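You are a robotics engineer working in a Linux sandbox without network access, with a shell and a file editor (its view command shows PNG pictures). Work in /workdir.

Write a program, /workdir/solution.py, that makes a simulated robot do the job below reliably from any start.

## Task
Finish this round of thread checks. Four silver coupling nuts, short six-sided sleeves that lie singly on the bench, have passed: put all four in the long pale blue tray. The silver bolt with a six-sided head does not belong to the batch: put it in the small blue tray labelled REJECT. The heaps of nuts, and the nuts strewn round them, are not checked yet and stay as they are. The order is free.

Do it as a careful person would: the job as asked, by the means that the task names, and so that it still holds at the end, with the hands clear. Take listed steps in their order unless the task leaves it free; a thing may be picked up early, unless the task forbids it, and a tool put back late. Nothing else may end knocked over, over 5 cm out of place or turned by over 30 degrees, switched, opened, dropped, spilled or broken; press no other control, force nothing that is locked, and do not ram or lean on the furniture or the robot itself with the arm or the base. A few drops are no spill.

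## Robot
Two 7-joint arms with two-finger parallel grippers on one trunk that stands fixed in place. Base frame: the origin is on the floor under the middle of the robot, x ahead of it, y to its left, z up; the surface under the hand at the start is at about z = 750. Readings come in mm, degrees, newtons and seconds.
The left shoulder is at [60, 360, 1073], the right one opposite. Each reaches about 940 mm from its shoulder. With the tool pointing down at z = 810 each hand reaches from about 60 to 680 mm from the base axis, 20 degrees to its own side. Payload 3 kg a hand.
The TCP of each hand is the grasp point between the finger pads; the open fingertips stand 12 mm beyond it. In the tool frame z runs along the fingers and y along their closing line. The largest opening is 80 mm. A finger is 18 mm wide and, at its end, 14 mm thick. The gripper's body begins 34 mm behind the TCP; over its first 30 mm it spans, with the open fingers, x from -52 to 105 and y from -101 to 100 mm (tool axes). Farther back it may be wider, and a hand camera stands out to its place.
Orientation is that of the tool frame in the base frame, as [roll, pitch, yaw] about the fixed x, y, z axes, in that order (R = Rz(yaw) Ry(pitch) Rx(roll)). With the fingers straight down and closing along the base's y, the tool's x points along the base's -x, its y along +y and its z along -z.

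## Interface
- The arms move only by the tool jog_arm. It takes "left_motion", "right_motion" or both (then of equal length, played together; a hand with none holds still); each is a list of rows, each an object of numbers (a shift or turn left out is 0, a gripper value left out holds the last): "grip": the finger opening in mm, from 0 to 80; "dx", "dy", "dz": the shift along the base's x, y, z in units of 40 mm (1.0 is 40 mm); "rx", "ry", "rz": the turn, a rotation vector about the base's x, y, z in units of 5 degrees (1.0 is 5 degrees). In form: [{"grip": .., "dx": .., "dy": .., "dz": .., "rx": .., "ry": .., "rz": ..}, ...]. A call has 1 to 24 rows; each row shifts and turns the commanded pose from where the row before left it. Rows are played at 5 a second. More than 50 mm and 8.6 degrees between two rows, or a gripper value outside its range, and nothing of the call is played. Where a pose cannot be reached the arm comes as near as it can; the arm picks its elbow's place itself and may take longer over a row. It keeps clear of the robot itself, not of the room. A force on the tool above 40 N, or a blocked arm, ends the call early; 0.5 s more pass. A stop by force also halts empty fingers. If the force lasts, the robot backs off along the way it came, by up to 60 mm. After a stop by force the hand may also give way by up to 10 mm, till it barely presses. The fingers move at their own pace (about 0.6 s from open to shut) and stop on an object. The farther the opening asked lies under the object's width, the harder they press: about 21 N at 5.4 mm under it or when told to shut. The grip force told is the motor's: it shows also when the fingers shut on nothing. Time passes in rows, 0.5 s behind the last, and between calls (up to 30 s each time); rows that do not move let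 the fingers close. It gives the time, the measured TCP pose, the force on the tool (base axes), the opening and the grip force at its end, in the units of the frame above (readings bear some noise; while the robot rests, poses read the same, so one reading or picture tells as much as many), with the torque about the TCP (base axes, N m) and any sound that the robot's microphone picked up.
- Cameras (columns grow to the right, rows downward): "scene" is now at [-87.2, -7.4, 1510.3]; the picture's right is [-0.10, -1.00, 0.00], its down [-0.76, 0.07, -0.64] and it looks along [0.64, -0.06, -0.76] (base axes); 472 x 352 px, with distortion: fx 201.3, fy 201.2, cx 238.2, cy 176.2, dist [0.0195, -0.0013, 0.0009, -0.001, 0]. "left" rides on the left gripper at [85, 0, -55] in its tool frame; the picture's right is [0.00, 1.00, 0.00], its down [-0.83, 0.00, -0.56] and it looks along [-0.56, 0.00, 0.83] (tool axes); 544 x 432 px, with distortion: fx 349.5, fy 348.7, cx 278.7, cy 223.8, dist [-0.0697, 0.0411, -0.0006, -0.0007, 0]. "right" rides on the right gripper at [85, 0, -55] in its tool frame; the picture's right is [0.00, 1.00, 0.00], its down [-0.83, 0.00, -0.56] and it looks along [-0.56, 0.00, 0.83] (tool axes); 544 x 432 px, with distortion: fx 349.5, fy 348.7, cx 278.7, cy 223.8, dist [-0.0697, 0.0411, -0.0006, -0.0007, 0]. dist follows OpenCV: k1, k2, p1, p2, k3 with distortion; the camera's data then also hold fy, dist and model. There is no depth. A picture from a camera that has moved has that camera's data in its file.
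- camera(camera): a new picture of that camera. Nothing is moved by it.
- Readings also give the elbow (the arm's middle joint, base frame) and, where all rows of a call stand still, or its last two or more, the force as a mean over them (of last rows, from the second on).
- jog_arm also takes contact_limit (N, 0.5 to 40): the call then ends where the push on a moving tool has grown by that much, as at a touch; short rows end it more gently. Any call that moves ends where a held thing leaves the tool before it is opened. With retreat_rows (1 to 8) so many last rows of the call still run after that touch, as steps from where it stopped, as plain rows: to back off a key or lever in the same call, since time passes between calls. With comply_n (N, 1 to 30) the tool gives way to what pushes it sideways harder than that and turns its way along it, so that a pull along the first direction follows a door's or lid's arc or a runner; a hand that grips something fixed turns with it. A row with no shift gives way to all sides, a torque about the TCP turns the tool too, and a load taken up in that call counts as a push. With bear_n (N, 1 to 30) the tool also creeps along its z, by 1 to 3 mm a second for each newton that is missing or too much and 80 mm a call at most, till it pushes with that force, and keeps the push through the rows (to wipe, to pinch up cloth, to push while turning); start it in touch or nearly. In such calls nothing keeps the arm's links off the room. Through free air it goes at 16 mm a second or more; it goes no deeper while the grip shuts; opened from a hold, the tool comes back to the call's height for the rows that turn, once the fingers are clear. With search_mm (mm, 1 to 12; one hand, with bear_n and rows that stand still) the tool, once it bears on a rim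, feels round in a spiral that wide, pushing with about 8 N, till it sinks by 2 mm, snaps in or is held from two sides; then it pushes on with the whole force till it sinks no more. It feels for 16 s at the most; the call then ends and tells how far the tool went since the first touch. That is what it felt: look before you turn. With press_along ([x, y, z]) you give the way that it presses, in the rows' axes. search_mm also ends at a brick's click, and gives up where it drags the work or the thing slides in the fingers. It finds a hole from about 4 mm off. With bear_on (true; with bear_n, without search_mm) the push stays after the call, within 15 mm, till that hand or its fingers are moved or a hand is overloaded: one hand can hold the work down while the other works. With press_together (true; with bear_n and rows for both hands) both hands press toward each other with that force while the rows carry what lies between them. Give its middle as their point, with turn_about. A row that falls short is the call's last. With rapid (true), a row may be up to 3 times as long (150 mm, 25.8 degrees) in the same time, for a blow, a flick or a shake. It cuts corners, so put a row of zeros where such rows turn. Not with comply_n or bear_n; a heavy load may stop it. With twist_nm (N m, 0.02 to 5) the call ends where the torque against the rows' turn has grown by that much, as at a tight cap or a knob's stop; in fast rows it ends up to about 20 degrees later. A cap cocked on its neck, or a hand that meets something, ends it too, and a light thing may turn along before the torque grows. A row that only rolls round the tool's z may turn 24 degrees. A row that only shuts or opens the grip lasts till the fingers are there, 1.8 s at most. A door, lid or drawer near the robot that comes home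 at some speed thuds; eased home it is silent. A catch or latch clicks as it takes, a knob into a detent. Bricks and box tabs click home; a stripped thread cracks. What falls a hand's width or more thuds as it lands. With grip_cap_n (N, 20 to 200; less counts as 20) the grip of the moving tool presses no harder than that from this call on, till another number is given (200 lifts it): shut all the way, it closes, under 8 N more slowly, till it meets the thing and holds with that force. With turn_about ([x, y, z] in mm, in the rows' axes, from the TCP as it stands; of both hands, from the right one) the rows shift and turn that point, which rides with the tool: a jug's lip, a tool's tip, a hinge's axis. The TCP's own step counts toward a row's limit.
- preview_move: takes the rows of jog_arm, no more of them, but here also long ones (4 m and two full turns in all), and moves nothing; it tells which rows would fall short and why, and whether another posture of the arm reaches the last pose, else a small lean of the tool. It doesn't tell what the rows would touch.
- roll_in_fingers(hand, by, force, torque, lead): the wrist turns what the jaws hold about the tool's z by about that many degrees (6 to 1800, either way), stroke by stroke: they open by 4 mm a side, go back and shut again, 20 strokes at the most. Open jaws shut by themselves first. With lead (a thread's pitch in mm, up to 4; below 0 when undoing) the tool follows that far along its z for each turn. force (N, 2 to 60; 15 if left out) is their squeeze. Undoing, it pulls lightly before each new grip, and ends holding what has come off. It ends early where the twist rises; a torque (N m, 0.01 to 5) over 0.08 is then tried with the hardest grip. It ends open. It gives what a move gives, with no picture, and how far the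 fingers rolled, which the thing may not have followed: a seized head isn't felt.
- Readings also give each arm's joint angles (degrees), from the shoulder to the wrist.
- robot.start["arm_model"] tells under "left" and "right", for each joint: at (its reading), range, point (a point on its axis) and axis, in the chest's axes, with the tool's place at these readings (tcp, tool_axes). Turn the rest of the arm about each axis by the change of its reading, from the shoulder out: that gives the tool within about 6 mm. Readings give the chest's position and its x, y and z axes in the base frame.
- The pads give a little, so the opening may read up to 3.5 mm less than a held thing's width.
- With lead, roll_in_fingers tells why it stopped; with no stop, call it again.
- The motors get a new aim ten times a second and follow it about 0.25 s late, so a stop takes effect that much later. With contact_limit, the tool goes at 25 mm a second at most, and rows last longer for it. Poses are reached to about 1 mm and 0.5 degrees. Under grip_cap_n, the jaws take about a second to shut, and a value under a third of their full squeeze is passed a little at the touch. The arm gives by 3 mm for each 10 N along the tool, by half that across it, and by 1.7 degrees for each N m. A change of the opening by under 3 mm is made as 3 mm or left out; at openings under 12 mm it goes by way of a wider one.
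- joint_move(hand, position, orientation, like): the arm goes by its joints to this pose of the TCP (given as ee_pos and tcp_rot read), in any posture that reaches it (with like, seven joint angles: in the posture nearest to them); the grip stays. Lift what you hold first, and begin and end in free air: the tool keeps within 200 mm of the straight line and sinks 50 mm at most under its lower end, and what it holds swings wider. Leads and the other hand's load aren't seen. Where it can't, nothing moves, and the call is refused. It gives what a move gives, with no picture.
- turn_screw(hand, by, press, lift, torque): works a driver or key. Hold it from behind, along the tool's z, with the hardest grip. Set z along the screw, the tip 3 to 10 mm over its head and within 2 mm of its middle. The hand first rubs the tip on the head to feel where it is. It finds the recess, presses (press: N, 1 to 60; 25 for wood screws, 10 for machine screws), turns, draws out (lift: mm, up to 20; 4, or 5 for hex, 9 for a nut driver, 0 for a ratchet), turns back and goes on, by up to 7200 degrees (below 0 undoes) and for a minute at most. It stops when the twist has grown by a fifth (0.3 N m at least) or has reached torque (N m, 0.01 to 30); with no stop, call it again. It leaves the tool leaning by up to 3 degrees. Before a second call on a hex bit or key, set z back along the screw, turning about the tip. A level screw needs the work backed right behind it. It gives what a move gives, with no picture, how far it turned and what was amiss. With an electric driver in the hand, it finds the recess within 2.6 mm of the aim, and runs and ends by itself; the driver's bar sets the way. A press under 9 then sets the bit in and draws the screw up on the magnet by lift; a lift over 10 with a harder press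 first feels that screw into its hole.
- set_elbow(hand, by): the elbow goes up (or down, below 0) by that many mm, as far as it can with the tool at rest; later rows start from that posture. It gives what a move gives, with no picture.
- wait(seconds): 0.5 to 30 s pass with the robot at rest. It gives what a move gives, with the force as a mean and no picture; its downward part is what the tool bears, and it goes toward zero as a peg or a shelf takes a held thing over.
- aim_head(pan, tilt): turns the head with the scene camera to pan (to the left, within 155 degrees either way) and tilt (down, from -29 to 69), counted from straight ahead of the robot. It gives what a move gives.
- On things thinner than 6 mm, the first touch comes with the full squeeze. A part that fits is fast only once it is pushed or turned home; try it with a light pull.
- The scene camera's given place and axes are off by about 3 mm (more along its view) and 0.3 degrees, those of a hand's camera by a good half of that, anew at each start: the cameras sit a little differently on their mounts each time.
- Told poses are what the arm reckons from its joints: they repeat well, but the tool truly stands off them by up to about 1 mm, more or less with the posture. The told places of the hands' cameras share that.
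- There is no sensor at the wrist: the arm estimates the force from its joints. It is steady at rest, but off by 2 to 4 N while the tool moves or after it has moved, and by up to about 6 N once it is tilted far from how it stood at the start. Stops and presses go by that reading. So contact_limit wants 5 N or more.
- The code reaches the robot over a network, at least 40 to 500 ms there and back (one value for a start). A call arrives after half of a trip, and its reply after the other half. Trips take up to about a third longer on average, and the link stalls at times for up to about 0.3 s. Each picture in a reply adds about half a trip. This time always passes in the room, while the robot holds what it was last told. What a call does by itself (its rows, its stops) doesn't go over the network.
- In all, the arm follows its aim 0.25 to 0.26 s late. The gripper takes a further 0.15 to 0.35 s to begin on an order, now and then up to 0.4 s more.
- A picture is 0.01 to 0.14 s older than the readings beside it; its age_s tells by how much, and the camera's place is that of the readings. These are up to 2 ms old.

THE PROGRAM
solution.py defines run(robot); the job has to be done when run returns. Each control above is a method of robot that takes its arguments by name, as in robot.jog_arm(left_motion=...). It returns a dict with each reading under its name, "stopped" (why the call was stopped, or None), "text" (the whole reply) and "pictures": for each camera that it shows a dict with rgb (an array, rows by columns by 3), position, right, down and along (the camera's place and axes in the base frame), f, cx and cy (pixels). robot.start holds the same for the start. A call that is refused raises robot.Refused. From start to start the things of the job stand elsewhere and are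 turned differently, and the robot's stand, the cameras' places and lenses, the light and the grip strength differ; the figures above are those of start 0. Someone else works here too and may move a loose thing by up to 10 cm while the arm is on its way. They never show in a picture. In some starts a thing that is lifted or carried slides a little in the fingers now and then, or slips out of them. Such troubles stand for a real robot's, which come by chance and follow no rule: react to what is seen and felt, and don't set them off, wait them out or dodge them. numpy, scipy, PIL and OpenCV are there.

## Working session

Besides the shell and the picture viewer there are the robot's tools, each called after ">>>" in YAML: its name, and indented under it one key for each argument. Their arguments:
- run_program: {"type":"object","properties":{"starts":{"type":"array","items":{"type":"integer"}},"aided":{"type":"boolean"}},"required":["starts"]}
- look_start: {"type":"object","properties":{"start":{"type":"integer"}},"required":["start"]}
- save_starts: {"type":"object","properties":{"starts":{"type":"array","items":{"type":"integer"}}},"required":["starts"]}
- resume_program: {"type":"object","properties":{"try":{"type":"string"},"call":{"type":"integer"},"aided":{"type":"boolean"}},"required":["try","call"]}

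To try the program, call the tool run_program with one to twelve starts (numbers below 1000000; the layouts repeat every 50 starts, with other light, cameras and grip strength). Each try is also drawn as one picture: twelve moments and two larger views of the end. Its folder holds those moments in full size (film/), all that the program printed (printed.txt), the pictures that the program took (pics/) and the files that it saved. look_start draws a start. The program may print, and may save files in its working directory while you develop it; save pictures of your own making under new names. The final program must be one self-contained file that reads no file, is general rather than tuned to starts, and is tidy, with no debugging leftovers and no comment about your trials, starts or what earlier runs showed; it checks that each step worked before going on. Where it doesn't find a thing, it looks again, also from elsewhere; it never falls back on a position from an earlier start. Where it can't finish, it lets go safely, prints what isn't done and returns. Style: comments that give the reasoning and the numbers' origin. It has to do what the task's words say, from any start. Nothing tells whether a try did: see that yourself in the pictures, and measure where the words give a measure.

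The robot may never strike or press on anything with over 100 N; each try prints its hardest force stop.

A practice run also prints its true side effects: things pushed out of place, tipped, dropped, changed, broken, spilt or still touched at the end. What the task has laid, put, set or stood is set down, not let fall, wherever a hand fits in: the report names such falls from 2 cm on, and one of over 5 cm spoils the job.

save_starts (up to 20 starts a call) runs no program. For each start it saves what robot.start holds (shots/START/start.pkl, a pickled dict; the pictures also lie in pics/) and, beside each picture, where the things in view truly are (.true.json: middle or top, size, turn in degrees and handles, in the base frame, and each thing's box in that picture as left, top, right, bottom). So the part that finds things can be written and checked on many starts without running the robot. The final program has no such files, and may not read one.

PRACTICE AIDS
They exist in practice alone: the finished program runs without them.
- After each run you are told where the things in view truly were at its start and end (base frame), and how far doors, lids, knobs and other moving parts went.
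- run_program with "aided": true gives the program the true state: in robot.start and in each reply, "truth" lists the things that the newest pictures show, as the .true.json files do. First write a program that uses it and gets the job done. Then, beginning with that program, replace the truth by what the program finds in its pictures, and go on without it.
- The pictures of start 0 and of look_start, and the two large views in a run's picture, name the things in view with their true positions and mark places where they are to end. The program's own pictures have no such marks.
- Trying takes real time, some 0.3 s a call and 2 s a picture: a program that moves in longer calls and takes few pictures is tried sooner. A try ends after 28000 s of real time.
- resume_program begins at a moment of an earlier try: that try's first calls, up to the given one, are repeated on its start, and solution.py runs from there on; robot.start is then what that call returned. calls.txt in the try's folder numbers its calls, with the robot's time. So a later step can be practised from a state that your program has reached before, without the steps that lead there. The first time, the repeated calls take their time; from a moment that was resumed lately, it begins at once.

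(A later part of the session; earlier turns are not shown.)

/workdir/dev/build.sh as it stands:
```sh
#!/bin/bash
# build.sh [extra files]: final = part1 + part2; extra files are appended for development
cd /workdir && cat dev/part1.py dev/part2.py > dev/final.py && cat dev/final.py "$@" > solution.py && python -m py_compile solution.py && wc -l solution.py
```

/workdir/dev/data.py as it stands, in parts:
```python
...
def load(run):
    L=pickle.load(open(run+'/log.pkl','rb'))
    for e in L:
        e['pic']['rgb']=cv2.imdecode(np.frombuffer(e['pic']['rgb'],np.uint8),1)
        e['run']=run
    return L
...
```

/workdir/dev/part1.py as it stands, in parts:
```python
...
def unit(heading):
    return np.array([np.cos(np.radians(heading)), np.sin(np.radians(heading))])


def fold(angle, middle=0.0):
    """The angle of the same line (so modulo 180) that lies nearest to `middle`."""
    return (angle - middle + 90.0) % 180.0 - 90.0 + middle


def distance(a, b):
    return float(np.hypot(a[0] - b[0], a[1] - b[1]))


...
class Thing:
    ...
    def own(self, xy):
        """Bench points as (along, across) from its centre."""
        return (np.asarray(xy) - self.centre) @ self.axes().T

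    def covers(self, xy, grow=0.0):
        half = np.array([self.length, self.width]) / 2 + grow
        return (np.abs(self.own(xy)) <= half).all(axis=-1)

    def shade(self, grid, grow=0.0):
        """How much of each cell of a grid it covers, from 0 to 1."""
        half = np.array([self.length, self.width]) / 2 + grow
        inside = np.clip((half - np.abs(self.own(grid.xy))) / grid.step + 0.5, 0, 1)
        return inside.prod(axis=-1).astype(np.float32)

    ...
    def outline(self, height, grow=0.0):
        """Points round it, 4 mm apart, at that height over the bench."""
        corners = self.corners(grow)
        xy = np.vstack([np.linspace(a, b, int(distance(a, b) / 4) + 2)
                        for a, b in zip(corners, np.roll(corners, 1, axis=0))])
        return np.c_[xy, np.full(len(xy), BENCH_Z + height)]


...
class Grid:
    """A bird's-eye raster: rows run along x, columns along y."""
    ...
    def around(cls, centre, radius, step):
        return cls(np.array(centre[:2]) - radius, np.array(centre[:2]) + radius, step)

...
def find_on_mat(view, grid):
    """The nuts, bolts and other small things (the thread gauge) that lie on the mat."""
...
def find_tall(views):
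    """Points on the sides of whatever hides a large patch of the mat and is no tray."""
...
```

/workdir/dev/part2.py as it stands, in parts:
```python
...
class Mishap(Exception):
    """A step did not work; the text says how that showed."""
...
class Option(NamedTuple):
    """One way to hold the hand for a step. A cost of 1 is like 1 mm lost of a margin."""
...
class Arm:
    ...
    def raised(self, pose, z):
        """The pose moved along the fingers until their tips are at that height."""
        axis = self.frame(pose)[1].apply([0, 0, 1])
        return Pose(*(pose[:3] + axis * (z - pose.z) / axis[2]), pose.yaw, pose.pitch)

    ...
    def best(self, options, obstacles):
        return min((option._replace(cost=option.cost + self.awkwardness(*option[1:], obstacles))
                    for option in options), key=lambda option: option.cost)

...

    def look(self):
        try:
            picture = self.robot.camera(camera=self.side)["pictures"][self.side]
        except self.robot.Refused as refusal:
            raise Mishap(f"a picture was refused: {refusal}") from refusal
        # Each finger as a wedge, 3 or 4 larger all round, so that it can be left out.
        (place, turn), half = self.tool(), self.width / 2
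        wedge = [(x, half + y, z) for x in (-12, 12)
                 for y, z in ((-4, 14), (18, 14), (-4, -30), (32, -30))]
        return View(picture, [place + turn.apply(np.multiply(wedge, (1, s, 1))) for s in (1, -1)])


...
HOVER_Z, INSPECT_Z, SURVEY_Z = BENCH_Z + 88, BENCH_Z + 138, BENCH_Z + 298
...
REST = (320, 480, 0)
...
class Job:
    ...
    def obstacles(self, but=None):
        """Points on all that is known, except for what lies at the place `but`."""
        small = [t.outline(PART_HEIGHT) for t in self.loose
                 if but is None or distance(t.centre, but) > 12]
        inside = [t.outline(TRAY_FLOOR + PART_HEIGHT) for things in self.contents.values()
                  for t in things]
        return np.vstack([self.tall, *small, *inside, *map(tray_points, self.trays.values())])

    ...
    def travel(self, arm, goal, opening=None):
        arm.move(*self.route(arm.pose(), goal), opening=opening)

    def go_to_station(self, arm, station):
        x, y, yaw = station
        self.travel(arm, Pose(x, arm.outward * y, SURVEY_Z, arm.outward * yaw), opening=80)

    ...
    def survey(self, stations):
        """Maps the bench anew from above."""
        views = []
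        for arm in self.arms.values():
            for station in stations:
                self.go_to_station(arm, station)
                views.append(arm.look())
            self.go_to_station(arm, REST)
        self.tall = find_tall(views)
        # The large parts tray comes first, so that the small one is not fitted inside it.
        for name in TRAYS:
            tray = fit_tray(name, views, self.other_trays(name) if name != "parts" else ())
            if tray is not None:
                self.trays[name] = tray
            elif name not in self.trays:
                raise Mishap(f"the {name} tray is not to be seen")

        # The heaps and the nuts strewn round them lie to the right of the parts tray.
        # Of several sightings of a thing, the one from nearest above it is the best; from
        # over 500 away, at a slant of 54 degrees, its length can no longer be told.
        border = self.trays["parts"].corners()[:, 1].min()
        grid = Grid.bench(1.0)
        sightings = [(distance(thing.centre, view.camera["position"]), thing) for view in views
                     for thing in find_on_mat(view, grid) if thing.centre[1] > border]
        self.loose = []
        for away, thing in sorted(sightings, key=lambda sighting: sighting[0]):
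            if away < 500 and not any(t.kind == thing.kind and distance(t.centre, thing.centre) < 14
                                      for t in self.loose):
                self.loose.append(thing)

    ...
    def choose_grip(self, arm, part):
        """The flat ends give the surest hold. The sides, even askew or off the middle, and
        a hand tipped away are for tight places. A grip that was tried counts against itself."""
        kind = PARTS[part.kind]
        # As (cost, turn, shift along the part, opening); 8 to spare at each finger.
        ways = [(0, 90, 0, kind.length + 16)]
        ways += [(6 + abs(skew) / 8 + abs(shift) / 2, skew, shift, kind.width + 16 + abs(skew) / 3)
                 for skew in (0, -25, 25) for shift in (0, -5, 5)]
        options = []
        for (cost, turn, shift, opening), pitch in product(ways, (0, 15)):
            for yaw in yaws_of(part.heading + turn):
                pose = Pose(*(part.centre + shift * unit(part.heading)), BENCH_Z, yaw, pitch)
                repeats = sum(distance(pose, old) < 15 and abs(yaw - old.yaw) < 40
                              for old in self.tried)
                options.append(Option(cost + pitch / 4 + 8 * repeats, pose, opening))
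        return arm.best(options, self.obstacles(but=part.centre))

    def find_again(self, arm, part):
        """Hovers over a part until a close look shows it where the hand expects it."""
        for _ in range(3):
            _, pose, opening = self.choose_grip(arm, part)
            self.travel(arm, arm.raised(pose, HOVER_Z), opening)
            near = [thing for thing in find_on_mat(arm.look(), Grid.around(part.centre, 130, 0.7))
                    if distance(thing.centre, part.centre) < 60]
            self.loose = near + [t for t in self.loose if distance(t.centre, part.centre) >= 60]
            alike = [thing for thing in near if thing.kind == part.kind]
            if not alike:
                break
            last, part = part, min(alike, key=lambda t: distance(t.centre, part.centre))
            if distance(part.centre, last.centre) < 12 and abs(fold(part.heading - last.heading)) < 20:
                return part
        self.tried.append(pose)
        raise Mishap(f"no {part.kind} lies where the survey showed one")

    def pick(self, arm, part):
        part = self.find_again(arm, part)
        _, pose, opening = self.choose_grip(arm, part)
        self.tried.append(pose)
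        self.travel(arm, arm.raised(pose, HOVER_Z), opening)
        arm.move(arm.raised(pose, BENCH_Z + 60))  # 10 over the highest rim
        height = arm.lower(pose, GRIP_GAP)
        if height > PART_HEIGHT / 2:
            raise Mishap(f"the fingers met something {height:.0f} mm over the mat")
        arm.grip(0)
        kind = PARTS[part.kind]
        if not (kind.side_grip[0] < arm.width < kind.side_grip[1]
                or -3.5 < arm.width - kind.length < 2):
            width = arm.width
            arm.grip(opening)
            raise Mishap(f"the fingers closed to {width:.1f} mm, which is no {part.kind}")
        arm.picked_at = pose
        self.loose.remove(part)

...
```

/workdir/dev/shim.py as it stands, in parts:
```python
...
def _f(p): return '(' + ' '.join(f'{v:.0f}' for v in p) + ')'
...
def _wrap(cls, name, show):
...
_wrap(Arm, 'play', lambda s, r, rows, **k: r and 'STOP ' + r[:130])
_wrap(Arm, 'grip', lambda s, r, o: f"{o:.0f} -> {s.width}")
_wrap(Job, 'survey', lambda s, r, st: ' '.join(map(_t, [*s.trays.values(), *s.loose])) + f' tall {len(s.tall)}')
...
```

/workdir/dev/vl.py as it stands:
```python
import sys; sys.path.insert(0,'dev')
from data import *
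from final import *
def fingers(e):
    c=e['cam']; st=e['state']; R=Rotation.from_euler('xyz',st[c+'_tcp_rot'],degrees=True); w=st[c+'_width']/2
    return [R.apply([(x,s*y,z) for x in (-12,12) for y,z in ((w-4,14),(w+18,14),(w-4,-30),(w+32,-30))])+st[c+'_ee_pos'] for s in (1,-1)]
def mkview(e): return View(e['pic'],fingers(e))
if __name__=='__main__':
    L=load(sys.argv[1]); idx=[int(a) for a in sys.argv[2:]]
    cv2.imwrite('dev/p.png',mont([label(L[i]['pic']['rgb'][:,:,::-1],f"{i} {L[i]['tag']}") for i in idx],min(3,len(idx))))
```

>>> run_program:
  starts: [105,103,110,111,102,104]

```text
start 105: the program ran to its end; ended at 424 s after 252 calls; force stops 0; side effects: none; picture: runs/010_start105/film.png
truly, at the start (base frame, mm): coupling nut middle [520.0, 0.0, 754.0], turned -90.0 degrees; pale blue tray middle [362.0, -315.0, 770.0], turned -90.0 degrees; coupling nut middle [500.0, 120.0, 754.0], turned 10.0 degrees; reject tray middle [617.0, 469.0, 772.0], turned -11.0 degrees; thread gauge middle [419.0, 400.0, 754.0], turned -90.0 degrees; wide clear plastic bag middle [750.0, 30.0, 835.0]; wide black foam block middle [750.0, 30.0, 819.0], turned -82.0 degrees; shallow parts tray middle [605.0, -322.0, 775.0], turned 9.0 degrees
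truly, at the end (base frame, mm): coupling nut middle [377.0, -290.0, 758.0], turned -90.0 degrees; pale blue tray middle [362.0, -315.0, 770.0], turned -90.0 degrees; coupling nut middle [374.0, -342.0, 758.0], turned -84.0 degrees; coupling nut middle [365.0, -252.0, 758.0], turned 0.0 degrees; coupling nut middle [367.0, -383.0, 758.0], turned -90.0 degrees; 30 mm hex bolt middle [614.0, 466.0, 757.0], turned -12.0 degrees; reject tray middle [617.0, 469.0, 772.0], turned -11.0 degrees; shallow parts tray middle [605.0, -322.0, 775.0], turned 9.0 degrees; black fabric pouch middle [703.0, -518.0, 838.0]
Done: 1 of 1 bolt(s) seen in the REJECT tray.
Done: 4 of 4 nut(s) seen in the pale blue tray.

start 103: the program ran to its end; ended at 697 s after 349 calls; force stops 0; side effects: none; picture: runs/010_start103/film.png
truly, at the start (base frame, mm): pale blue tray middle [362.0, -315.0, 770.0], turned -90.0 degrees; coupling nut middle [500.0, 120.0, 754.0], turned 10.0 degrees; reject tray middle [690.0, 355.0, 772.0], turned -81.0 degrees; shallow parts tray middle [605.0, -322.0, 775.0], turned 9.0 degrees; thread gauge middle [418.0, 400.0, 754.0], turned -90.0 degrees; black fabric pouch middle [703.0, -518.0, 838.0]; wide clear plastic bag middle [750.0, 30.0, 835.0]; wide black foam block middle [750.0, 30.0, 819.0], turned -82.0 degrees; narrow clear plastic bag middle [867.0, -470.0, 868.0]; narrow black foam block middle [867.0, -475.0, 849.0], turned -90.0 degrees
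truly, at the end (base frame, mm): coupling nut middle [362.0, -379.0, 758.0], turned 179.0 degrees; pale blue tray middle [362.0, -315.0, 770.0], turned -90.0 degrees; coupling nut middle [371.0, -288.0, 758.0], turned 180.0 degrees; coupling nut middle [355.0, -336.0, 758.0], turned 95.0 degrees; coupling nut middle [355.0, -286.0, 758.0], turned 90.0 degrees; 30 mm hex bolt middle [691.0, 356.0, 757.0], turned -82.0 degrees; reject tray middle [690.0, 355.0, 772.0], turned -81.0 degrees; thread gauge middle [418.0, 400.0, 754.0], turned -90.0 degrees; shallow parts tray middle [605.0, -322.0, 775.0], turned 9.0 degrees; black fabric pouch middle [703.0, -518.0, 838.0]
Setback: no nut lies where the survey showed one.
Setback: no nut lies where the survey showed one.
Setback: no nut lies where the survey showed one.
Setback: no nut lies where the survey showed one.
Setback: no nut lies where the survey showed one.
Done: 1 of 1 bolt(s) seen in the REJECT tray.
Done: 4 of 4 nut(s) seen in the pale blue tray.

start 110: the program ran to its end; ended at 356 s after 200 calls; force stops 0; side effects: none; picture: runs/010_start110/film.png
truly, at the start (base frame, mm): coupling nut middle [520.0, 0.0, 754.0], turned -90.0 degrees; pale blue tray middle [362.0, -315.0, 770.0], turned -90.0 degrees; coupling nut middle [500.0, 120.0, 754.0], turned 10.0 degrees; reject tray middle [683.0, 347.0, 772.0], turned 62.0 degrees; wide clear plastic bag middle [750.0, 30.0, 835.0]; wide black foam block middle [750.0, 30.0, 819.0], turned -82.0 degrees; shallow parts tray middle [605.0, -322.0, 775.0], turned 9.0 degrees; thread gauge middle [419.0, 400.0, 754.0], turned -90.0 degrees
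truly, at the end (base frame, mm): coupling nut middle [343.0, -341.0, 758.0], turned -180.0 degrees; pale blue tray middle [362.0, -315.0, 770.0], turned -90.0 degrees; coupling nut middle [347.0, -290.0, 758.0], turned 180.0 degrees; coupling nut middle [375.0, -341.0, 758.0], turned -2.0 degrees; coupling nut middle [372.0, -289.0, 758.0], turned -90.0 degrees; 30 mm hex bolt middle [685.0, 343.0, 757.0], turned 30.0 degrees; reject tray middle [683.0, 347.0, 772.0], turned 62.0 degrees; thread gauge middle [419.0, 400.0, 754.0], turned -90.0 degrees; shallow parts tray middle [605.0, -322.0, 775.0], turned 9.0 degrees; black fabric pouch middle [703.0, -518.0, 838.0]
Done: 1 of 1 bolt(s) seen in the REJECT tray.
Done: 4 of 4 nut(s) seen in the pale blue tray.

start 111: the program ran to its end; ended at 596 s after 374 calls; force stops 2, the hardest at 40 N; side effects: none; picture: runs/010_start111/film.png
truly, at the start (base frame, mm): pale blue tray middle [362.0, -315.0, 770.0], turned -90.0 degrees; coupling nut middle [500.0, 120.0, 754.0], turned 10.0 degrees; reject tray middle [675.0, 335.0, 772.0], turned -179.0 degrees; thread gauge middle [418.0, 400.0, 754.0], turned -90.0 degrees; shallow parts tray middle [605.0, -322.0, 775.0], turned 9.0 degrees; wide clear plastic bag middle [750.0, 30.0, 835.0]; wide black foam block middle [750.0, 30.0, 819.0], turned -82.0 degrees; black fabric pouch middle [703.0, -518.0, 838.0]; narrow clear plastic bag middle [867.0, -470.0, 868.0]; narrow black foam block middle [867.0, -475.0, 849.0], turned -90.0 degrees
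truly, at the end (base frame, mm): coupling nut middle [346.0, -339.0, 758.0], turned 179.0 degrees; pale blue tray middle [363.0, -314.0, 770.0], turned -90.0 degrees; coupling nut middle [420.0, -169.0, 754.0], turned -22.0 degrees; coupling nut middle [375.0, -339.0, 758.0], turned -2.0 degrees; coupling nut middle [370.0, -287.0, 758.0], turned 0.0 degrees; 30 mm hex bolt middle [675.0, 335.0, 757.0], turned 2.0 degrees; reject tray middle [675.0, 335.0, 772.0], turned -179.0 degrees; thread gauge middle [418.0, 400.0, 754.0], turned -90.0 degrees; shallow parts tray middle [605.0, -322.0, 775.0], turned 9.0 degrees; black fabric pouch middle [703.0, -518.0, 838.0]
Setback: the fingers met something 5 mm over the mat.
Setback: the fingers closed to 0.0 mm, which is no nut.
Setback: the fingers closed to 0.0 mm, which is no nut.
Setback: the fingers closed to 0.0 mm, which is no nut.
Setback: the fingers met something 39 mm over the mat.
Setback: the fingers met something 41 mm over the mat.
Done: 1 of 1 bolt(s) seen in the REJECT tray.
NOT DONE: 3 of 4 nut(s) seen in the pale blue tray.

start 102: the program ran to its end; ended at 427 s after 221 calls; force stops 0; side effects: none; picture: runs/010_start102/film.png
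truly, at the start (base frame, mm): coupling nut middle [470.0, 0.0, 754.0], turned -90.0 degrees; pale blue tray middle [312.0, -315.0, 770.0], turned -90.0 degrees; coupling nut middle [450.0, 120.0, 754.0], turned 10.0 degrees; reject tray middle [540.0, 465.0, 772.0], turned -165.0 degrees; wide clear plastic bag middle [700.0, 30.0, 835.0]; wide black foam block middle [700.0, 30.0, 819.0], turned -82.0 degrees; thread gauge middle [368.0, 400.0, 754.0], turned -90.0 degrees; shallow parts tray middle [555.0, -322.0, 775.0], turned 9.0 degrees
truly, at the end (base frame, mm): coupling nut middle [313.0, -252.0, 758.0], turned -61.0 degrees; pale blue tray middle [312.0, -316.0, 770.0], turned -90.0 degrees; coupling nut middle [322.0, -388.0, 758.0], turned -89.0 degrees; coupling nut middle [303.0, -290.0, 758.0], turned 0.0 degrees; coupling nut middle [299.0, -343.0, 758.0], turned -90.0 degrees; 30 mm hex bolt middle [539.0, 464.0, 757.0], turned 15.0 degrees; reject tray middle [540.0, 465.0, 772.0], turned -165.0 degrees; thread gauge middle [368.0, 400.0, 754.0], turned -90.0 degrees; shallow parts tray middle [555.0, -322.0, 775.0], turned 9.0 degrees; black fabric pouch middle [653.0, -518.0, 838.0]
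Setback: the part has slipped out of the fingers.
Done: 1 of 1 bolt(s) seen in the REJECT tray.
Done: 4 of 4 nut(s) seen in the pale blue tray.

start 104: the program ran to its end; ended at 578 s after 289 calls; force stops 0; side effects: coupling nut was let fall 4 cm into its place; picture: runs/010_start104/film.png
truly, at the start (base frame, mm): coupling nut middle [570.0, 50.0, 754.0], turned -90.0 degrees; pale blue tray middle [412.0, -265.0, 770.0], turned -90.0 degrees; coupling nut middle [450.0, 110.0, 754.0], turned -50.0 degrees; coupling nut middle [550.0, 170.0, 754.0], turned 10.0 degrees; coupling nut middle [430.0, 0.0, 754.0], turned 50.0 degrees; 30 mm hex bolt middle [413.0, 229.0, 754.0], turned -90.0 degrees; reject tray middle [618.0, 384.0, 772.0], turned 146.0 degrees; thread gauge middle [468.0, 450.0, 754.0], turned -90.0 degrees; shallow parts tray middle [655.0, -272.0, 775.0], turned 9.0 degrees
truly, at the end (base frame, mm): pale blue tray middle [412.0, -265.0, 770.0], turned -90.0 degrees; 30 mm hex bolt middle [615.0, 384.0, 757.0], turned -32.0 degrees; reject tray middle [618.0, 384.0, 772.0], turned 146.0 degrees; thread gauge middle [468.0, 450.0, 754.0], turned -90.0 degrees
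Setback: no nut lies where the survey showed one.
Setback: no nut lies where the survey showed one.
Setback: no nut lies where the survey showed one.
Setback: no nut lies where the survey showed one.
Setback: no nut lies where the survey showed one.
Setback: no nut lies where the survey showed one.
Done: 1 of 1 bolt(s) seen in the REJECT tray.
NOT DONE: 0 of 4 nut(s) seen in the pale blue tray.
```

```bash
cd /workdir; grep -v "^move\|   fit" runs/010_start104/dbg.txt | grep -v "look.*survey" | cut -c1-330 | sed 's/parts@.*146x126 \(bolt\|nut\|other\)/… \1/'
```

```text
survey … bolt@(415 227)h4:38x5 nut@(452 109)h37:22x9 nut@(432 -2)h-36:22x10 other@(469 448)h-0:93x12 nut@(550 167)h-78:21x11 nut@(571 47)h-3:22x7 tall 840
   look 4 find_again
find_again nut@(571 47)h-3:22x7 -> nut@(571 51)h2:21x9 2.4 (571 51 750 92 0)
SETUP nut@(422 -126)h0:22x7 cost 17.4 (422 -126 750 90 0) 36
lower (571 51 750 92 0) height 0.8 w36.1 F(-2 -1 3)
grip 0 -> 19.6
lower (422 -126 750 90 0) height 1.8 w19.6 F(0 1 1)
grip 29 -> 28.6
   look 5 find_again
find_again nut@(550 167)h-78:21x11 -> nut@(551 170)h-79:21x9 0.6 (551 170 750 11 0)
SETUP nut@(385 -128)h90:21x11 cost 32.8 (385 -128 750 0 0) 36
lower (551 170 750 11 0) height 0.9 w35.5 F(-0 -0 1)
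grip 0 -> 19.6
play STOP stopped in row 4 (right hand): the force on the tool changed by as much as was asked; the commanded pose now lies on the row's lin
lower (385 -128 750 0 0) height 40.2 w19.6 F(-1 -1 0)
grip 29 -> 28.6
   look 6 find_again
find_again nut@(452 109)h37:22x9 -> nut@(450 111)h33:21x8 3.1 (450 111 750 123 0)
SETUP nut@(550 -118)h10:22x9 cost 18.1 (550 -118 750 100 0) 36
lower (450 111 750 123 0) height 1.3 w35.5 F(0 0 0)
grip 0 -> 19.8
lower (550 -118 750 100 0) height 1.8 w19.6 F(0 -1 2)
grip 29 -> 28.6
   look 7 find_again
find_again nut@(432 -2)h-36:22x10 -> nut@(431 -0)h-42:21x10 0.8 (431 -0 750 48 0)
SETUP nut@(610 -110)h100:22x10 cost 24.4 (610 -110 750 100 0) 26.4
lower (431 -0 750 138 0) height 1.5 w26.7 F(1 -2 1)
grip 0 -> 9.2
lower (610 -110 750 100 0) height 2.0 w9.2 F(-0 1 0)
grip 18 -> 18.1
   look 8 find_again
find_again bolt@(415 227)h4:38x5 -> bolt@(413 228)h-0:35x6 2.6 (413 228 750 -90 0)
SETUP bolt@(469 428)h0:38x5 cost 4.9 (469 428 750 -90 0) 50
lower (413 228 750 -90 0) height 2.4 w49.9 F(-1 0 2)
grip 0 -> 32.9
lower (469 428 750 -90 0) height 2.0 w32.9 F(-0 2 1)
grip 42 -> 41.9
SETUP done
survey … nut@(385 -129)h90:21x9 nut@(425 -127)h-1:22x7 bolt@(470 427)h3:38x5 other@(469 448)h-0:92x12 nut@(554 -120)h13:23x7 nut@(610 -111)h-78:22x12 tall 858
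   look 13 inspect
inspect REJECT@(617 382)h56:146x126
   look 14 find_again
find_again bolt@(470 427)h3:38x5 -> bolt@(469 427)h-2:35x5 5.1 (469 427 750 -92 0)
lower (469 427 750 -92 0) height 2.1 w49.9 F(0 1 1)
grip 0 -> 32.9
   look 15 place
lower (617 382 754 -34 0) height 2.5 w32.9 F(-2 2 1)
grip 42 -> 41.9
   look 16 inspect
inspect REJECT@(617 382)h56:146x126 bolt@(616 382)h57:35x4
   look 17 inspect
inspect pale blue@(412 -264)h90:241x108
   look 18 find_again
survey … nut@(386 -129)h-89:21x8 nut@(426 -127)h-1:22x7 other@(469 447)h-0:93x12 nut@(554 -120)h14:23x7 nut@(610 -110)h-71:23x10 tall 852
   look 23 inspect
inspect REJECT@(618 382)h56:146x126 bolt@(616 382)h56:35x4
   look 24 inspect
inspect pale blue@(412 -264)h90:241x108
   look 25 find_again
survey … nut@(385 -129)h-89:21x6 nut@(425 -127)h-2:21x6 other@(471 447)h-0:92x12 nut@(554 -120)h14:22x7 nut@(611 -111)h-79:21x11 tall 846
   look 34 inspect
inspect REJECT@(616 382)h56:146x126 bolt@(616 382)h56:35x4
   look 35 inspect
inspect pale blue@(412 -264)h90:241x108
   look 36 find_again
survey … nut@(385 -127)h-89:21x7 nut@(425 -125)h-2:21x6 other@(470 448)h-0:91x12 nut@(554 -120)h14:22x7 nut@(611 -111)h-75:22x10 tall 840
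   look 49 inspect
inspect REJECT@(618 382)h56:146x126 bolt@(616 382)h56:35x4
   look 50 inspect
inspect pale blue@(412 -264)h90:241x108
   look 51 find_again
survey … nut@(385 -127)h-89:21x7 nut@(425 -125)h-1:21x7 other@(471 448)h-1:92x12 nut@(554 -120)h12:22x7 nut@(611 -111)h-75:22x11 tall 846
   look 64 inspect
inspect REJECT@(618 382)h56:146x126 bolt@(616 382)h56:35x4
   look 65 inspect
inspect pale blue@(412 -264)h90:241x108
   look 66 find_again
survey … nut@(385 -128)h-90:20x7 nut@(425 -125)h-2:21x6 other@(470 448)h-0:92x12 nut@(554 -120)h13:22x7 nut@(611 -111)h-74:23x10 tall 846
   look 79 inspect
inspect REJECT@(616 382)h56:146x126 bolt@(616 382)h55:35x4
   look 80 inspect
inspect pale blue@(412 -264)h90:241x108
   look 81 find_again
cpu 44.663606469
```

View /workdir/runs/010_start104/film.png

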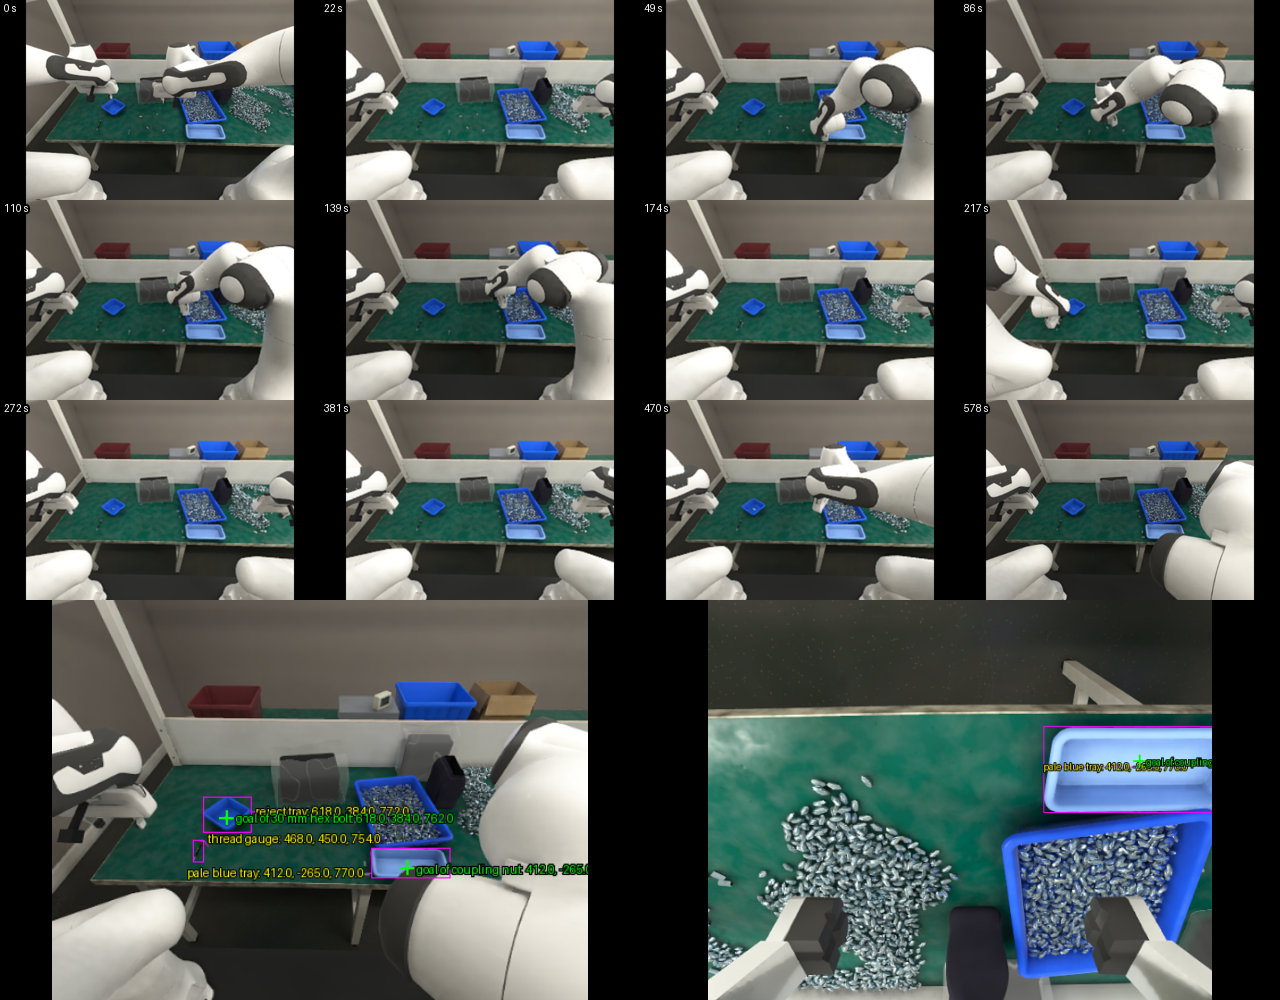

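```bash
cd /workdir; grep -B1 "look.*find_again" runs/010_start104/dbg.txt | tail -18 | cut -c1-200; grep "^move.*right" runs/010_start104/dbg.txt | tail -3 | cut -c1-200; python dev/vl.py runs/010_start104 18 25 36 51 66 81
```

```text
--
move 244.4 right (412 -264 887 -0 -0) (554 -120 838 103 0) (554 -120 838 103 0) at (554 -120 838 104 -0) w36.0 q(35 21 -9 127 6 32 -82) lean 0
   look 18 find_again
--
move 289.3 right (412 -264 888 -0 -0) (426 -127 838 89 0) (426 -127 838 89 0) at (424 -127 838 89 -0) w36.0 q(29 7 3 150 -1 24 -56) lean 0
   look 25 find_again
--
move 351.6 right (411 -264 888 0 -0) (585 -111 838 101 0) (611 -111 838 101 0) at (612 -111 838 101 0) w25.9 q(10 29 15 115 -11 38 -70) lean 0
   look 36 find_again
--
move 427.8 right (410 -265 888 0 0) (385 -127 838 91 0) (385 -127 838 91 0) at (385 -127 839 91 -0) w26.1 q(0 3 34 156 -5 22 -52) lean 0
   look 51 find_again
--
move 499.8 right (411 -265 889 0 -0) (554 -120 838 102 0) (554 -120 838 102 0) at (555 -118 838 102 -0) w35.5 q(-23 32 48 125 -38 39 -51) lean 0
   look 66 find_again
--
move 572.2 right (411 -263 888 -0 -0) (425 -125 838 88 0) (425 -125 838 88 0) at (425 -127 838 88 -0) w35.9 q(-77 -18 115 148 36 28 -81) lean 0
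   look 81 find_again
move 567.0 right (320 -480 1048 0 0) (412 -264 888 0 0) (412 -264 888 0 0) at (411 -263 888 -0 -0) w80.0 q(-52 -35 76 158 52 45 -21) lean 0
move 572.2 right (411 -263 888 -0 -0) (425 -125 838 88 0) (425 -125 838 88 0) at (425 -127 838 88 -0) w35.9 q(-77 -18 115 148 36 28 -81) lean 0
move 577.4 right (425 -127 838 88 -0) (320 -480 1048 -0 0) (320 -480 1048 -0 0) at (319 -479 1049 -0 0) w79.8 q(-59 -57 30 161 27 74 -49) lean 0
```

View /workdir/dev/p.png

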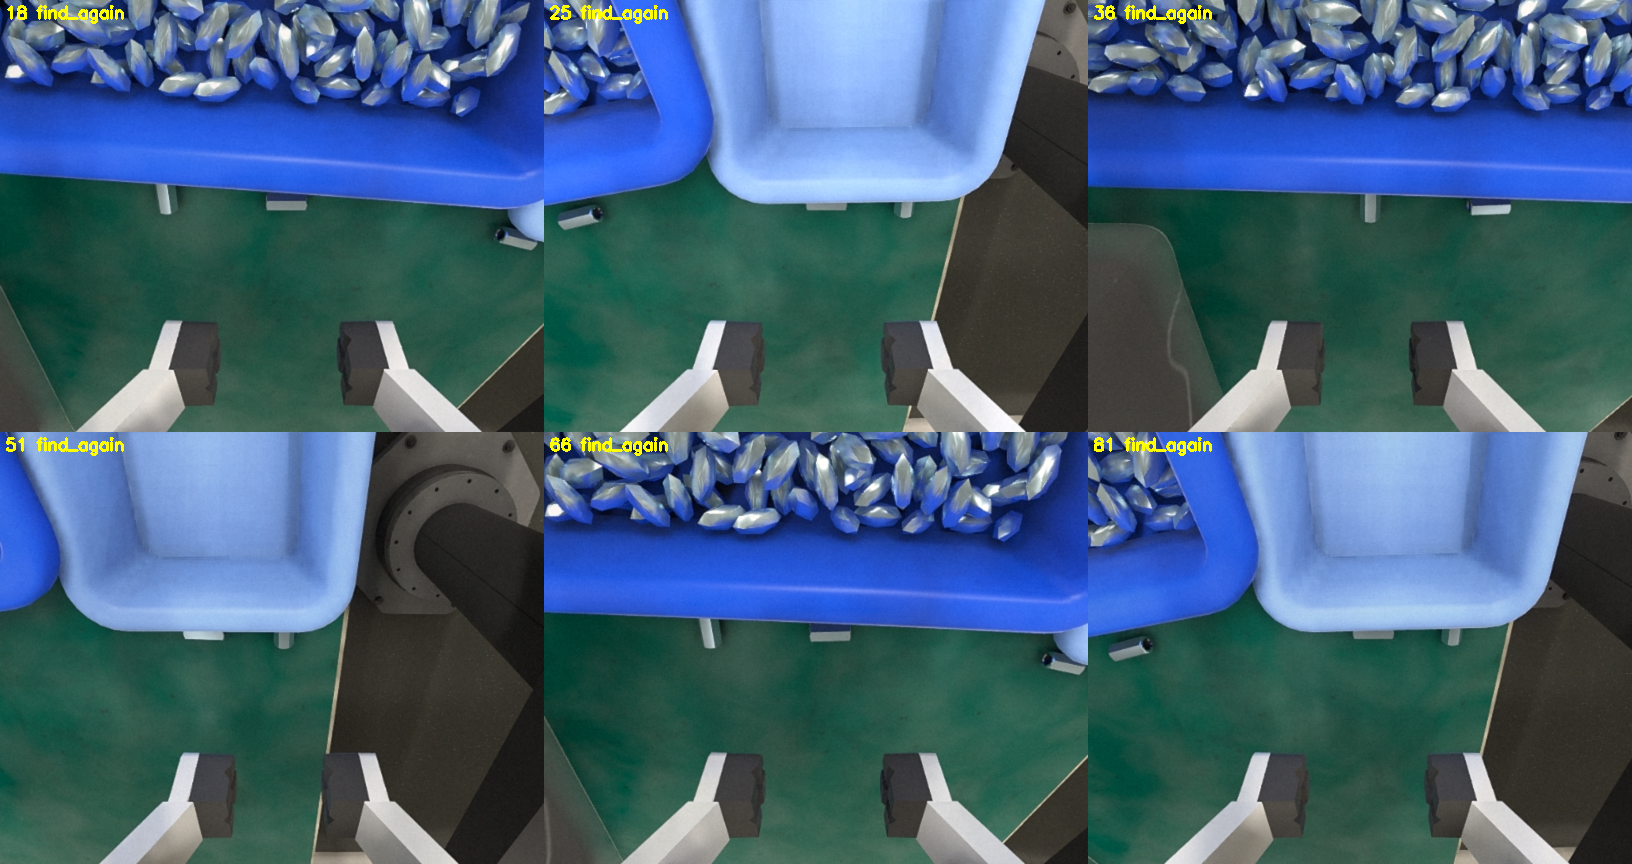

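```bash
cd /workdir; sed -n '/SETUP done/,$p' runs/010_start111/dbg.txt | grep -v "^move\|   fit" | grep -v "look.*survey\|REJECT@.*bolt@.*x4$\|look.*inspect" | cut -c1-300 | sed 's/parts@.*146x126 \(bolt\|nut\|other\)/… \1/; s/the force on the tool changed.*//'; grep "SETUP" runs/010_start111/dbg.txt; echo; sed -n '/SETUP done/,$p' runs/010_start102/dbg.txt | grep -v "^move\|   fit" | grep -v "look.*survey\|REJECT@.*bolt@.*x4$\|look.*inspect" | cut -c1-300 | sed 's/parts@.*146x126 \(bolt\|nut\|other\)/… \1/; s/the force on the tool changed.*//'; grep "SETUP" runs/010_start102/dbg.txt
```

```text
SETUP done
survey … nut@(320 -60)h-4:20x6 nut@(326 7)h-89:22x6 other@(417 399)h-0:94x12 nut@(421 -173)h70:21x10 nut@(467 60)h27:24x8 bolt@(478 43)h28:39x6 tall 1260
inspect REJECT@(673 334)h92:146x126
   look 14 find_again
find_again bolt@(478 43)h28:39x6 -> bolt@(479 45)h28:36x6 1.3 (479 45 750 -62 0)
lower (479 45 750 -62 0) height 1.6 w50.1 F(1 0 2)
grip 0 -> 33.3
   look 15 place
lower (673 334 754 2 0) height 2.8 w33.3 F(-1 0 1)
grip 42 -> 42.3
inspect pale blue@(358 -314)h90:241x108
   look 18 find_again
find_again nut@(326 7)h-89:22x6 -> nut@(325 11)h-89:21x9 1.1 (325 11 750 1 0)
lower (325 11 750 1 0) height 1.6 w35.6 F(0 -1 1)
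grip 0 -> 19.9
   look 19 place
lower (372 -340 754 0 0) height 3.4 w19.9 F(-1 -1 0)
grip 29 -> 28.8
inspect pale blue@(356 -314)h90:241x108 nut@(372 -340)h88:20x5
   look 21 find_again
find_again nut@(320 -60)h-4:20x6 -> nut@(321 -61)h-1:20x10 2.0 (321 -61 750 89 0)
lower (321 -61 750 89 0) height 2.5 w35.8 F(-0 -2 1)
grip 0 -> 19.9
   look 22 place
lower (343 -340 754 0 0) height 3.1 w19.9 F(-1 -0 0)
grip 29 -> 28.8
inspect pale blue@(356 -314)h90:241x108 nut@(343 -340)h-89:20x5 nut@(372 -340)h88:20x5
   look 24 find_again
find_again nut@(468 62)h29:21x7 -> nut@(468 62)h31:21x7 3.1 (468 62 750 121 0)
lower (468 62 750 121 0) height 1.4 w36.1 F(-0 -2 1)
grip 0 -> 19.9
   look 25 place
lower (369 -288 754 0 0) height 2.8 w19.9 F(-0 -3 0)
grip 29 -> 28.8
inspect pale blue@(356 -314)h90:241x108 nut@(343 -339)h-90:19x5 nut@(367 -287)h-90:19x5 nut@(372 -340)h90:19x5
   look 27 find_again
find_again nut@(421 -173)h70:21x10 -> nut@(423 -170)h70:21x6 22.8 (423 -170 750 70 0)
play STOP stopped in row 8 (right hand): 
lower (423 -170 750 70 0) height 4.7 w26.3 F(0 -2 -1)
survey … other@(416 398)h0:94x12 nut@(421 -173)h71:22x10 tall 1260
inspect REJECT@(673 334)h92:146x126 bolt@(674 335)h-89:36x5
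inspect pale blue@(358 -314)h90:241x108 nut@(343 -340)h-88:19x4 nut@(368 -286)h90:19x5 nut@(373 -339)h90:19x5
   look 34 find_again
find_again nut@(421 -173)h71:22x10 -> nut@(423 -171)h71:21x5 30.8 (423 -171 750 71 0)
play STOP stopped in row 7 (right hand): 
lower (423 -171 750 71 0) height 4.1 w26.3 F(-2 -2 -1)
grip 0 -> 0.0
grip 26 -> 26.0
survey … other@(416 399)h-0:92x12 nut@(420 -172)h71:21x7 tall 1230
inspect pale blue@(356 -314)h90:241x108 nut@(342 -340)h90:20x4 nut@(367 -287)h-90:19x5 nut@(372 -340)h88:20x5
   look 45 find_again
find_again nut@(420 -172)h71:21x7 -> nut@(422 -170)h71:21x5 38.8 (422 -170 750 71 0)
play STOP stopped in row 8 (right hand): 
lower (422 -170 750 71 0) height 3.9 w26.3 F(0 -1 0)
grip 0 -> 0.0
grip 26 -> 26.0
survey … other@(416 400)h-0:92x12 nut@(419 -173)h71:21x6 tall 1224
inspect REJECT@(673 334)h92:146x126 bolt@(673 335)h90:35x5
inspect pale blue@(356 -313)h90:241x108 nut@(343 -340)h90:20x4 nut@(367 -286)h-90:19x5 nut@(372 -340)h88:20x5
   look 60 find_again
find_again nut@(419 -173)h71:21x6 -> nut@(419 -170)h69:21x9 47.7 (419 -170 750 69 0)
play STOP stopped in row 8 (right hand): the force on the tool passed its limit at 40 N (the readings are from after the stop); the commande
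lower (419 -170 750 69 0) height 4.2 w25.8 F(0 -2 -0)
grip 0 -> 0.0
grip 26 -> 26.0
survey … other@(416 400)h0:92x12 nut@(417 -172)h68:21x6 tall 1218
inspect REJECT@(673 334)h92:146x126 bolt@(673 335)h90:35x5
inspect pale blue@(356 -316)h90:241x108 nut@(343 -341)h-89:19x5 nut@(367 -288)h-90:19x4 nut@(372 -341)h89:19x5
   look 75 find_again
find_again nut@(417 -172)h68:21x6 -> nut@(416 -168)h68:21x9 43.1 (416 -168 750 -22 0)
play STOP stopped in row 7 (right hand): 
lower (416 -168 750 -22 0) height 38.9 w36.4 F(-0 -2 -1)
survey … nut@(417 -172)h68:21x7 other@(417 401)h0:93x12 tall 1032
inspect REJECT@(673 334)h92:146x126 bolt@(673 335)h89:35x5
inspect pale blue@(358 -314)h90:241x108 nut@(343 -340)h-88:19x4 nut@(368 -286)h-89:19x4 nut@(372 -340)h89:19x5
   look 90 find_again
find_again nut@(417 -172)h68:21x7 -> nut@(418 -169)h69:21x6 50.9 (418 -169 750 159 0)
play STOP stopped in row 6 (right hand): 
lower (418 -169 750 159 0) height 40.7 w36.4 F(-0 -2 -1)
cpu 51.322264747
SETUP nut@(322 -60)h0:22x7 cost 2.0 (322 -60 750 90 0) 36
SETUP nut@(325 10)h90:22x11 cost 1.2 (325 10 750 0 0) 36
SETUP nut@(420 -170)h45:22x9 cost 26.6 (420 -170 750 70 0) 34.733333333333334
SETUP nut@(470 60)h30:21x8 cost 3.9 (470 60 750 120 0) 36
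SETUP bolt@(480 45)h30:37x6 cost 2.6 (480 45 750 -60 0) 50
SETUP done

SETUP done
survey … other@(369 399)h-0:94x12 bolt@(388 249)h70:39x6 nut@(539 65)h22:23x10 nut@(546 -72)h-4:23x8 nut@(551 119)h5:23x8 nut@(559 10)h-90:22x9 tall 1290
inspect REJECT@(538 464)h106:146x126
   look 14 find_again
find_again bolt@(388 249)h70:39x6 -> bolt@(388 251)h72:35x6 0.2 (388 251 750 -18 0)
lower (388 251 750 -18 0) height 1.6 w50.0 F(-1 0 0)
grip 0 -> 33.1
   look 15 place
lower (538 464 754 16 0) height 2.3 w33.1 F(-1 1 1)
grip 42 -> 42.1
inspect REJECT@(538 464)h106:146x126 bolt@(538 465)h-77:35x5
inspect pale blue@(310 -316)h90:241x108
   look 18 find_again
find_again nut@(546 -72)h-4:23x8 -> nut@(548 -71)h-5:23x8 13.3 (548 -71 750 -5 15)
lower (548 -71 750 -5 15) height 1.8 w26.4 F(1 0 -1)
grip 0 -> 9.4
   look 19 place
play STOP stopped in row 6 (right hand): 
lower (298 -342 754 0 0) height 5.5 w9.4 F(-0 0 -1)
grip 18 -> 18.4
inspect pale blue@(310 -316)h90:241x108 nut@(297 -344)h-1:19x5
   look 21 find_again
find_again nut@(539 65)h22:23x10 -> nut@(537 64)h17:28x8 13.4 (532 62 750 17 15)
lower (532 62 750 17 15) height 1.7 w26.6 F(1 -0 -0)
grip 0 -> 8.3
   look 22 place
play STOP stopped in row 4 (right hand): 
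lower (310 -380 754 0 0) height 8.1 w8.2 F(0 0 -1)
grip 17 -> 17.2
inspect pale blue@(310 -316)h90:241x108 nut@(297 -344)h1:19x5 nut@(321 -389)h1:20x5
   look 24 find_again
find_again nut@(558 10)h-87:22x8 -> nut@(558 10)h89:20x9 15.7 (558 10 750 -1 15)
lower (558 10 750 -1 15) height 1.5 w36.2 F(0 -1 -1)
grip 0 -> 19.6
   look 25 place
lower (298 -290 754 0 0) height 3.8 w19.6 F(-0 -1 2)
grip 29 -> 28.6
inspect pale blue@(310 -316)h90:241x108 nut@(297 -344)h-0:18x4 nut@(301 -291)h89:19x4 nut@(321 -389)h0:20x5
   look 27 find_again
find_again nut@(551 119)h5:23x7 -> nut@(550 119)h1:24x8 13.5 (550 119 750 1 15)
lower (550 119 750 1 15) height 2.0 w26.2 F(1 -0 -1)
grip 0 -> 9.4
   look 28 place
play STOP stopped in row 7 (right hand): 
lower (310 -252 754 30 0) height 8.0 w0.0 F(1 1 4)
survey … other@(369 399)h-0:93x12 tall 1296
inspect REJECT@(538 464)h106:146x126 bolt@(538 465)h-78:35x5
inspect pale blue@(310 -316)h90:241x108 nut@(298 -345)h-0:19x5 nut@(302 -291)h-90:18x4 nut@(312 -253)h30:20x5 nut@(321 -389)h1:20x5
survey … other@(369 399)h0:93x12 tall 1290
inspect REJECT@(538 465)h106:146x126 bolt@(539 465)h-76:35x5
inspect pale blue@(310 -316)h90:241x108 nut@(297 -345)h-0:19x4 nut@(302 -292)h90:18x4 nut@(311 -253)h30:20x5 nut@(321 -389)h1:20x5
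cpu 30.676839422
SETUP nut@(550 120)h0:23x7 cost 13.6 (550 120 750 0 15) 26.4
SETUP nut@(562 10)h90:22x10 cost 18.1 (562 10 750 0 15) 36
SETUP nut@(535 65)h45:22x8 cost 18.1 (531 61 750 20 15) 34.733333333333334
SETUP nut@(550 -70)h20:21x7 cost 15.2 (550 -70 750 -5 15) 34.733333333333334
SETUP bolt@(390 250)h70:38x6 cost 1.0 (390 250 750 -20 0) 50
SETUP done
```

```bash
cd /workdir; python - <<'EOF'
import pickle
s=pickle.load(open('shots/0/start.pkl','rb'))
m=s['arm_model']
for side in m:
    v=m[side]
    print(side, [j['range'] for j in v['joints']] if 'joints' in v else v)
EOF
python - <<'EOF'
p=open('/workdir/dev/part1.py').read()
old=p[p.index("    def covers(self, xy, grow=0.0):"):p.index("    def shade(self")]
new='''    def gap(self, xy):
        """How far bench points lie outside its outline."""
        return (np.abs(self.own(xy)) - [self.length / 2, self.width / 2]).max(axis=-1)

    def covers(self, xy, grow=0.0):
        return self.gap(xy) <= grow

'''
p=p.replace(old,new)
open('/workdir/dev/part1.py','w').write(p)
p=open('/workdir/dev/part2.py').read()
p=p.replace("""product(ways, (0, 15)):""","""product(ways, (0, 15, -15)):""")
p=p.replace("""cost + pitch / 4 + 8 * repeats""","""cost + abs(pitch) / 4 + 8 * repeats""")
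old=p[p.index("    def find_again(self, arm, part):"):p.index("    def pick(self, arm, part):")]
new='''    def choose_view(self, arm, part, grip, blind):
        """A pose for a close look: over the grip, but turned if a rim would be in the way
        or the part did not show from there. The line of sight passes the height of the
        rims 25 short of the part, which needs as much bare mat round it."""
        options = []
        for turn in range(-180, 180, 30):
            yaw = grip.pose.yaw + turn
            room = min(tray.gap(part.centre - 25 * unit(yaw)) for tray in self.trays.values())
            cost = max(0, 25 - room) + abs(turn) / 15 + 30 * sum(abs(yaw - b) < 50 for b in blind)
            pose = arm.raised(grip.pose._replace(yaw=yaw), HOVER_Z)
            options.append(Option(cost, pose, grip.opening))
        return arm.best(options, self.obstacles()).pose

    def find_again(self, arm, part):
        """Hovers over a part until a close look shows it where the hand expects it."""
        blind = []
        for _ in range(4):
            grip = self.choose_grip(arm, part)
            view = self.choose_view(arm, part, grip, blind)
            self.travel(arm, view, grip.opening)
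            near = [thing for thing in find_on_mat(arm.look(), Grid.around(part.centre, 130, 0.7))
                    if distance(thing.centre, part.centre) < 60]
            self.loose = near + [t for t in self.loose if distance(t.centre, part.centre) >= 60]
            alike = [thing for thing in near if thing.kind == part.kind]
            if alike:
                last, part = part, min(alike, key=lambda t: distance(t.centre, part.centre))
                if (distance(part.centre, last.centre) < 12
                        and abs(fold(part.heading - last.heading)) < 20):
                    return part
            elif blind:
                break
            else:
                blind.append(view.yaw)
        self.tried.append(grip.pose)
        raise Mishap(f"no {part.kind} lies where the survey showed one")

'''
p=p.replace(old,new)
p=p.replace('''    def look(self):
''','''    def raise_elbow(self):
        """The elbow wanders a little with each trip. At its highest it is out of the way."""
        try:
            self.readings = self.robot.set_elbow(hand=self.side, by=300)
        except self.robot.Refused as refusal:
            print(f"The {self.side} elbow stays where it is: {refusal}")

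    def look(self):
''')
p=p.replace('''            self.go_to_station(arm, REST)
        self.tall = find_tall(views)''','''            self.go_to_station(arm, REST)
            arm.raise_elbow()
        self.tall = find_tall(views)''')
open('/workdir/dev/part2.py','w').write(p)
s=open('/workdir/dev/shim.py').read()
s=s.replace("_wrap(Arm, 'grip',","""_wrap(Arm, 'raise_elbow', lambda s, r: f"{s.readings['time_s']} {s.side} q{_f(s.readings[s.side+'_joint angles'])} e{_f(s.readings[s.side+'_elbow'])} at {_f(s.pose())} {s.readings['stopped']} {s.readings['text'][:150]!r}")
_wrap(Job, 'choose_view', lambda s, r, arm, p, g, b: abs(r.yaw - g.pose.yaw) > 1 and f'{_f(r)} for grip {_f(g.pose)}')
_wrap(Arm, 'grip',""")
open('/workdir/dev/shim.py','w').write(s)
EOF
dev/build.sh dev/shim.py dev/stress2.py
```

```text
left {'at': [10.19, -8.69, 6.78, 127.07, 1.17, 61.64, 16.36], 'range': [[-164.0, 164.0], [-99.0, 99.0], [-164.0, 164.0], [6.0, 174.0], [-164.0, 164.0], [-33.0, 179.0], [-209.0, 119.0]], 'point': [[60.0, 360.0, 0.0], [60.0, 360.0, 0.0], [13.0, 368.4, 312.4], [91.0, 344.5, 324.7], [452.3, 236.9, 214.4], [452.3, 236.9, 214.4], [536.6, 212.2, 107.3]], 'axis': [[0.0, 0.0, -1.0], [0.1769, 0.9842, 0.0], [0.1487, -0.0267, -0.9885], [0.2905, 0.9567, 0.0178], [-0.8438, 0.2473, 0.4762], [0.2812, 0.9597, -0.0001], [0.0013, -0.0003, 1.0]], 'slides': [False, False, False, False, False, False, False], 'tcp': [536.4, 212.2, 7.3], 'tool_axes': [[-1.0, -0.0004, 0.0013], [-0.0004, 1.0, 0.0003], [-0.0013, 0.0003, -1.0]]}
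right {'at': [6.06, -7.74, 5.19, 125.36, 0.79, 62.37, 10.84], 'range': [[-164.0, 164.0], [-99.0, 99.0], [-164.0, 164.0], [6.0, 174.0], [-164.0, 164.0], [-33.0, 179.0], [-209.0, 119.0]], 'point': [[60.0, -360.0, 0.0], [60.0, -360.0, 0.0], [17.7, -364.5, 313.1], [97.8, -348.5, 324.2], [469.3, -276.2, 219.1], [469.3, -276.2, 219.1], [555.7, -259.6, 112.1]], 'axis': [[0.0, 0.0, 1.0], [-0.1056, 0.9944, 0.0], [-0.134, -0.0142, 0.9909], [-0.1944, 0.9809, -0.0122], [0.8701, 0.1666, -0.4639], [-0.1881, 0.9822, 0.0], [-0.0002, 0.0, -1.0]], 'slides': [False, False, False, False, False, False, False], 'tcp': [555.7, -259.6, 12.1], 'tool_axes': [[-1.0, 0.0001, 0.0002], [0.0001, 1.0, 0.0], [-0.0002, 0.0, -1.0]]}
957 solution.py
```

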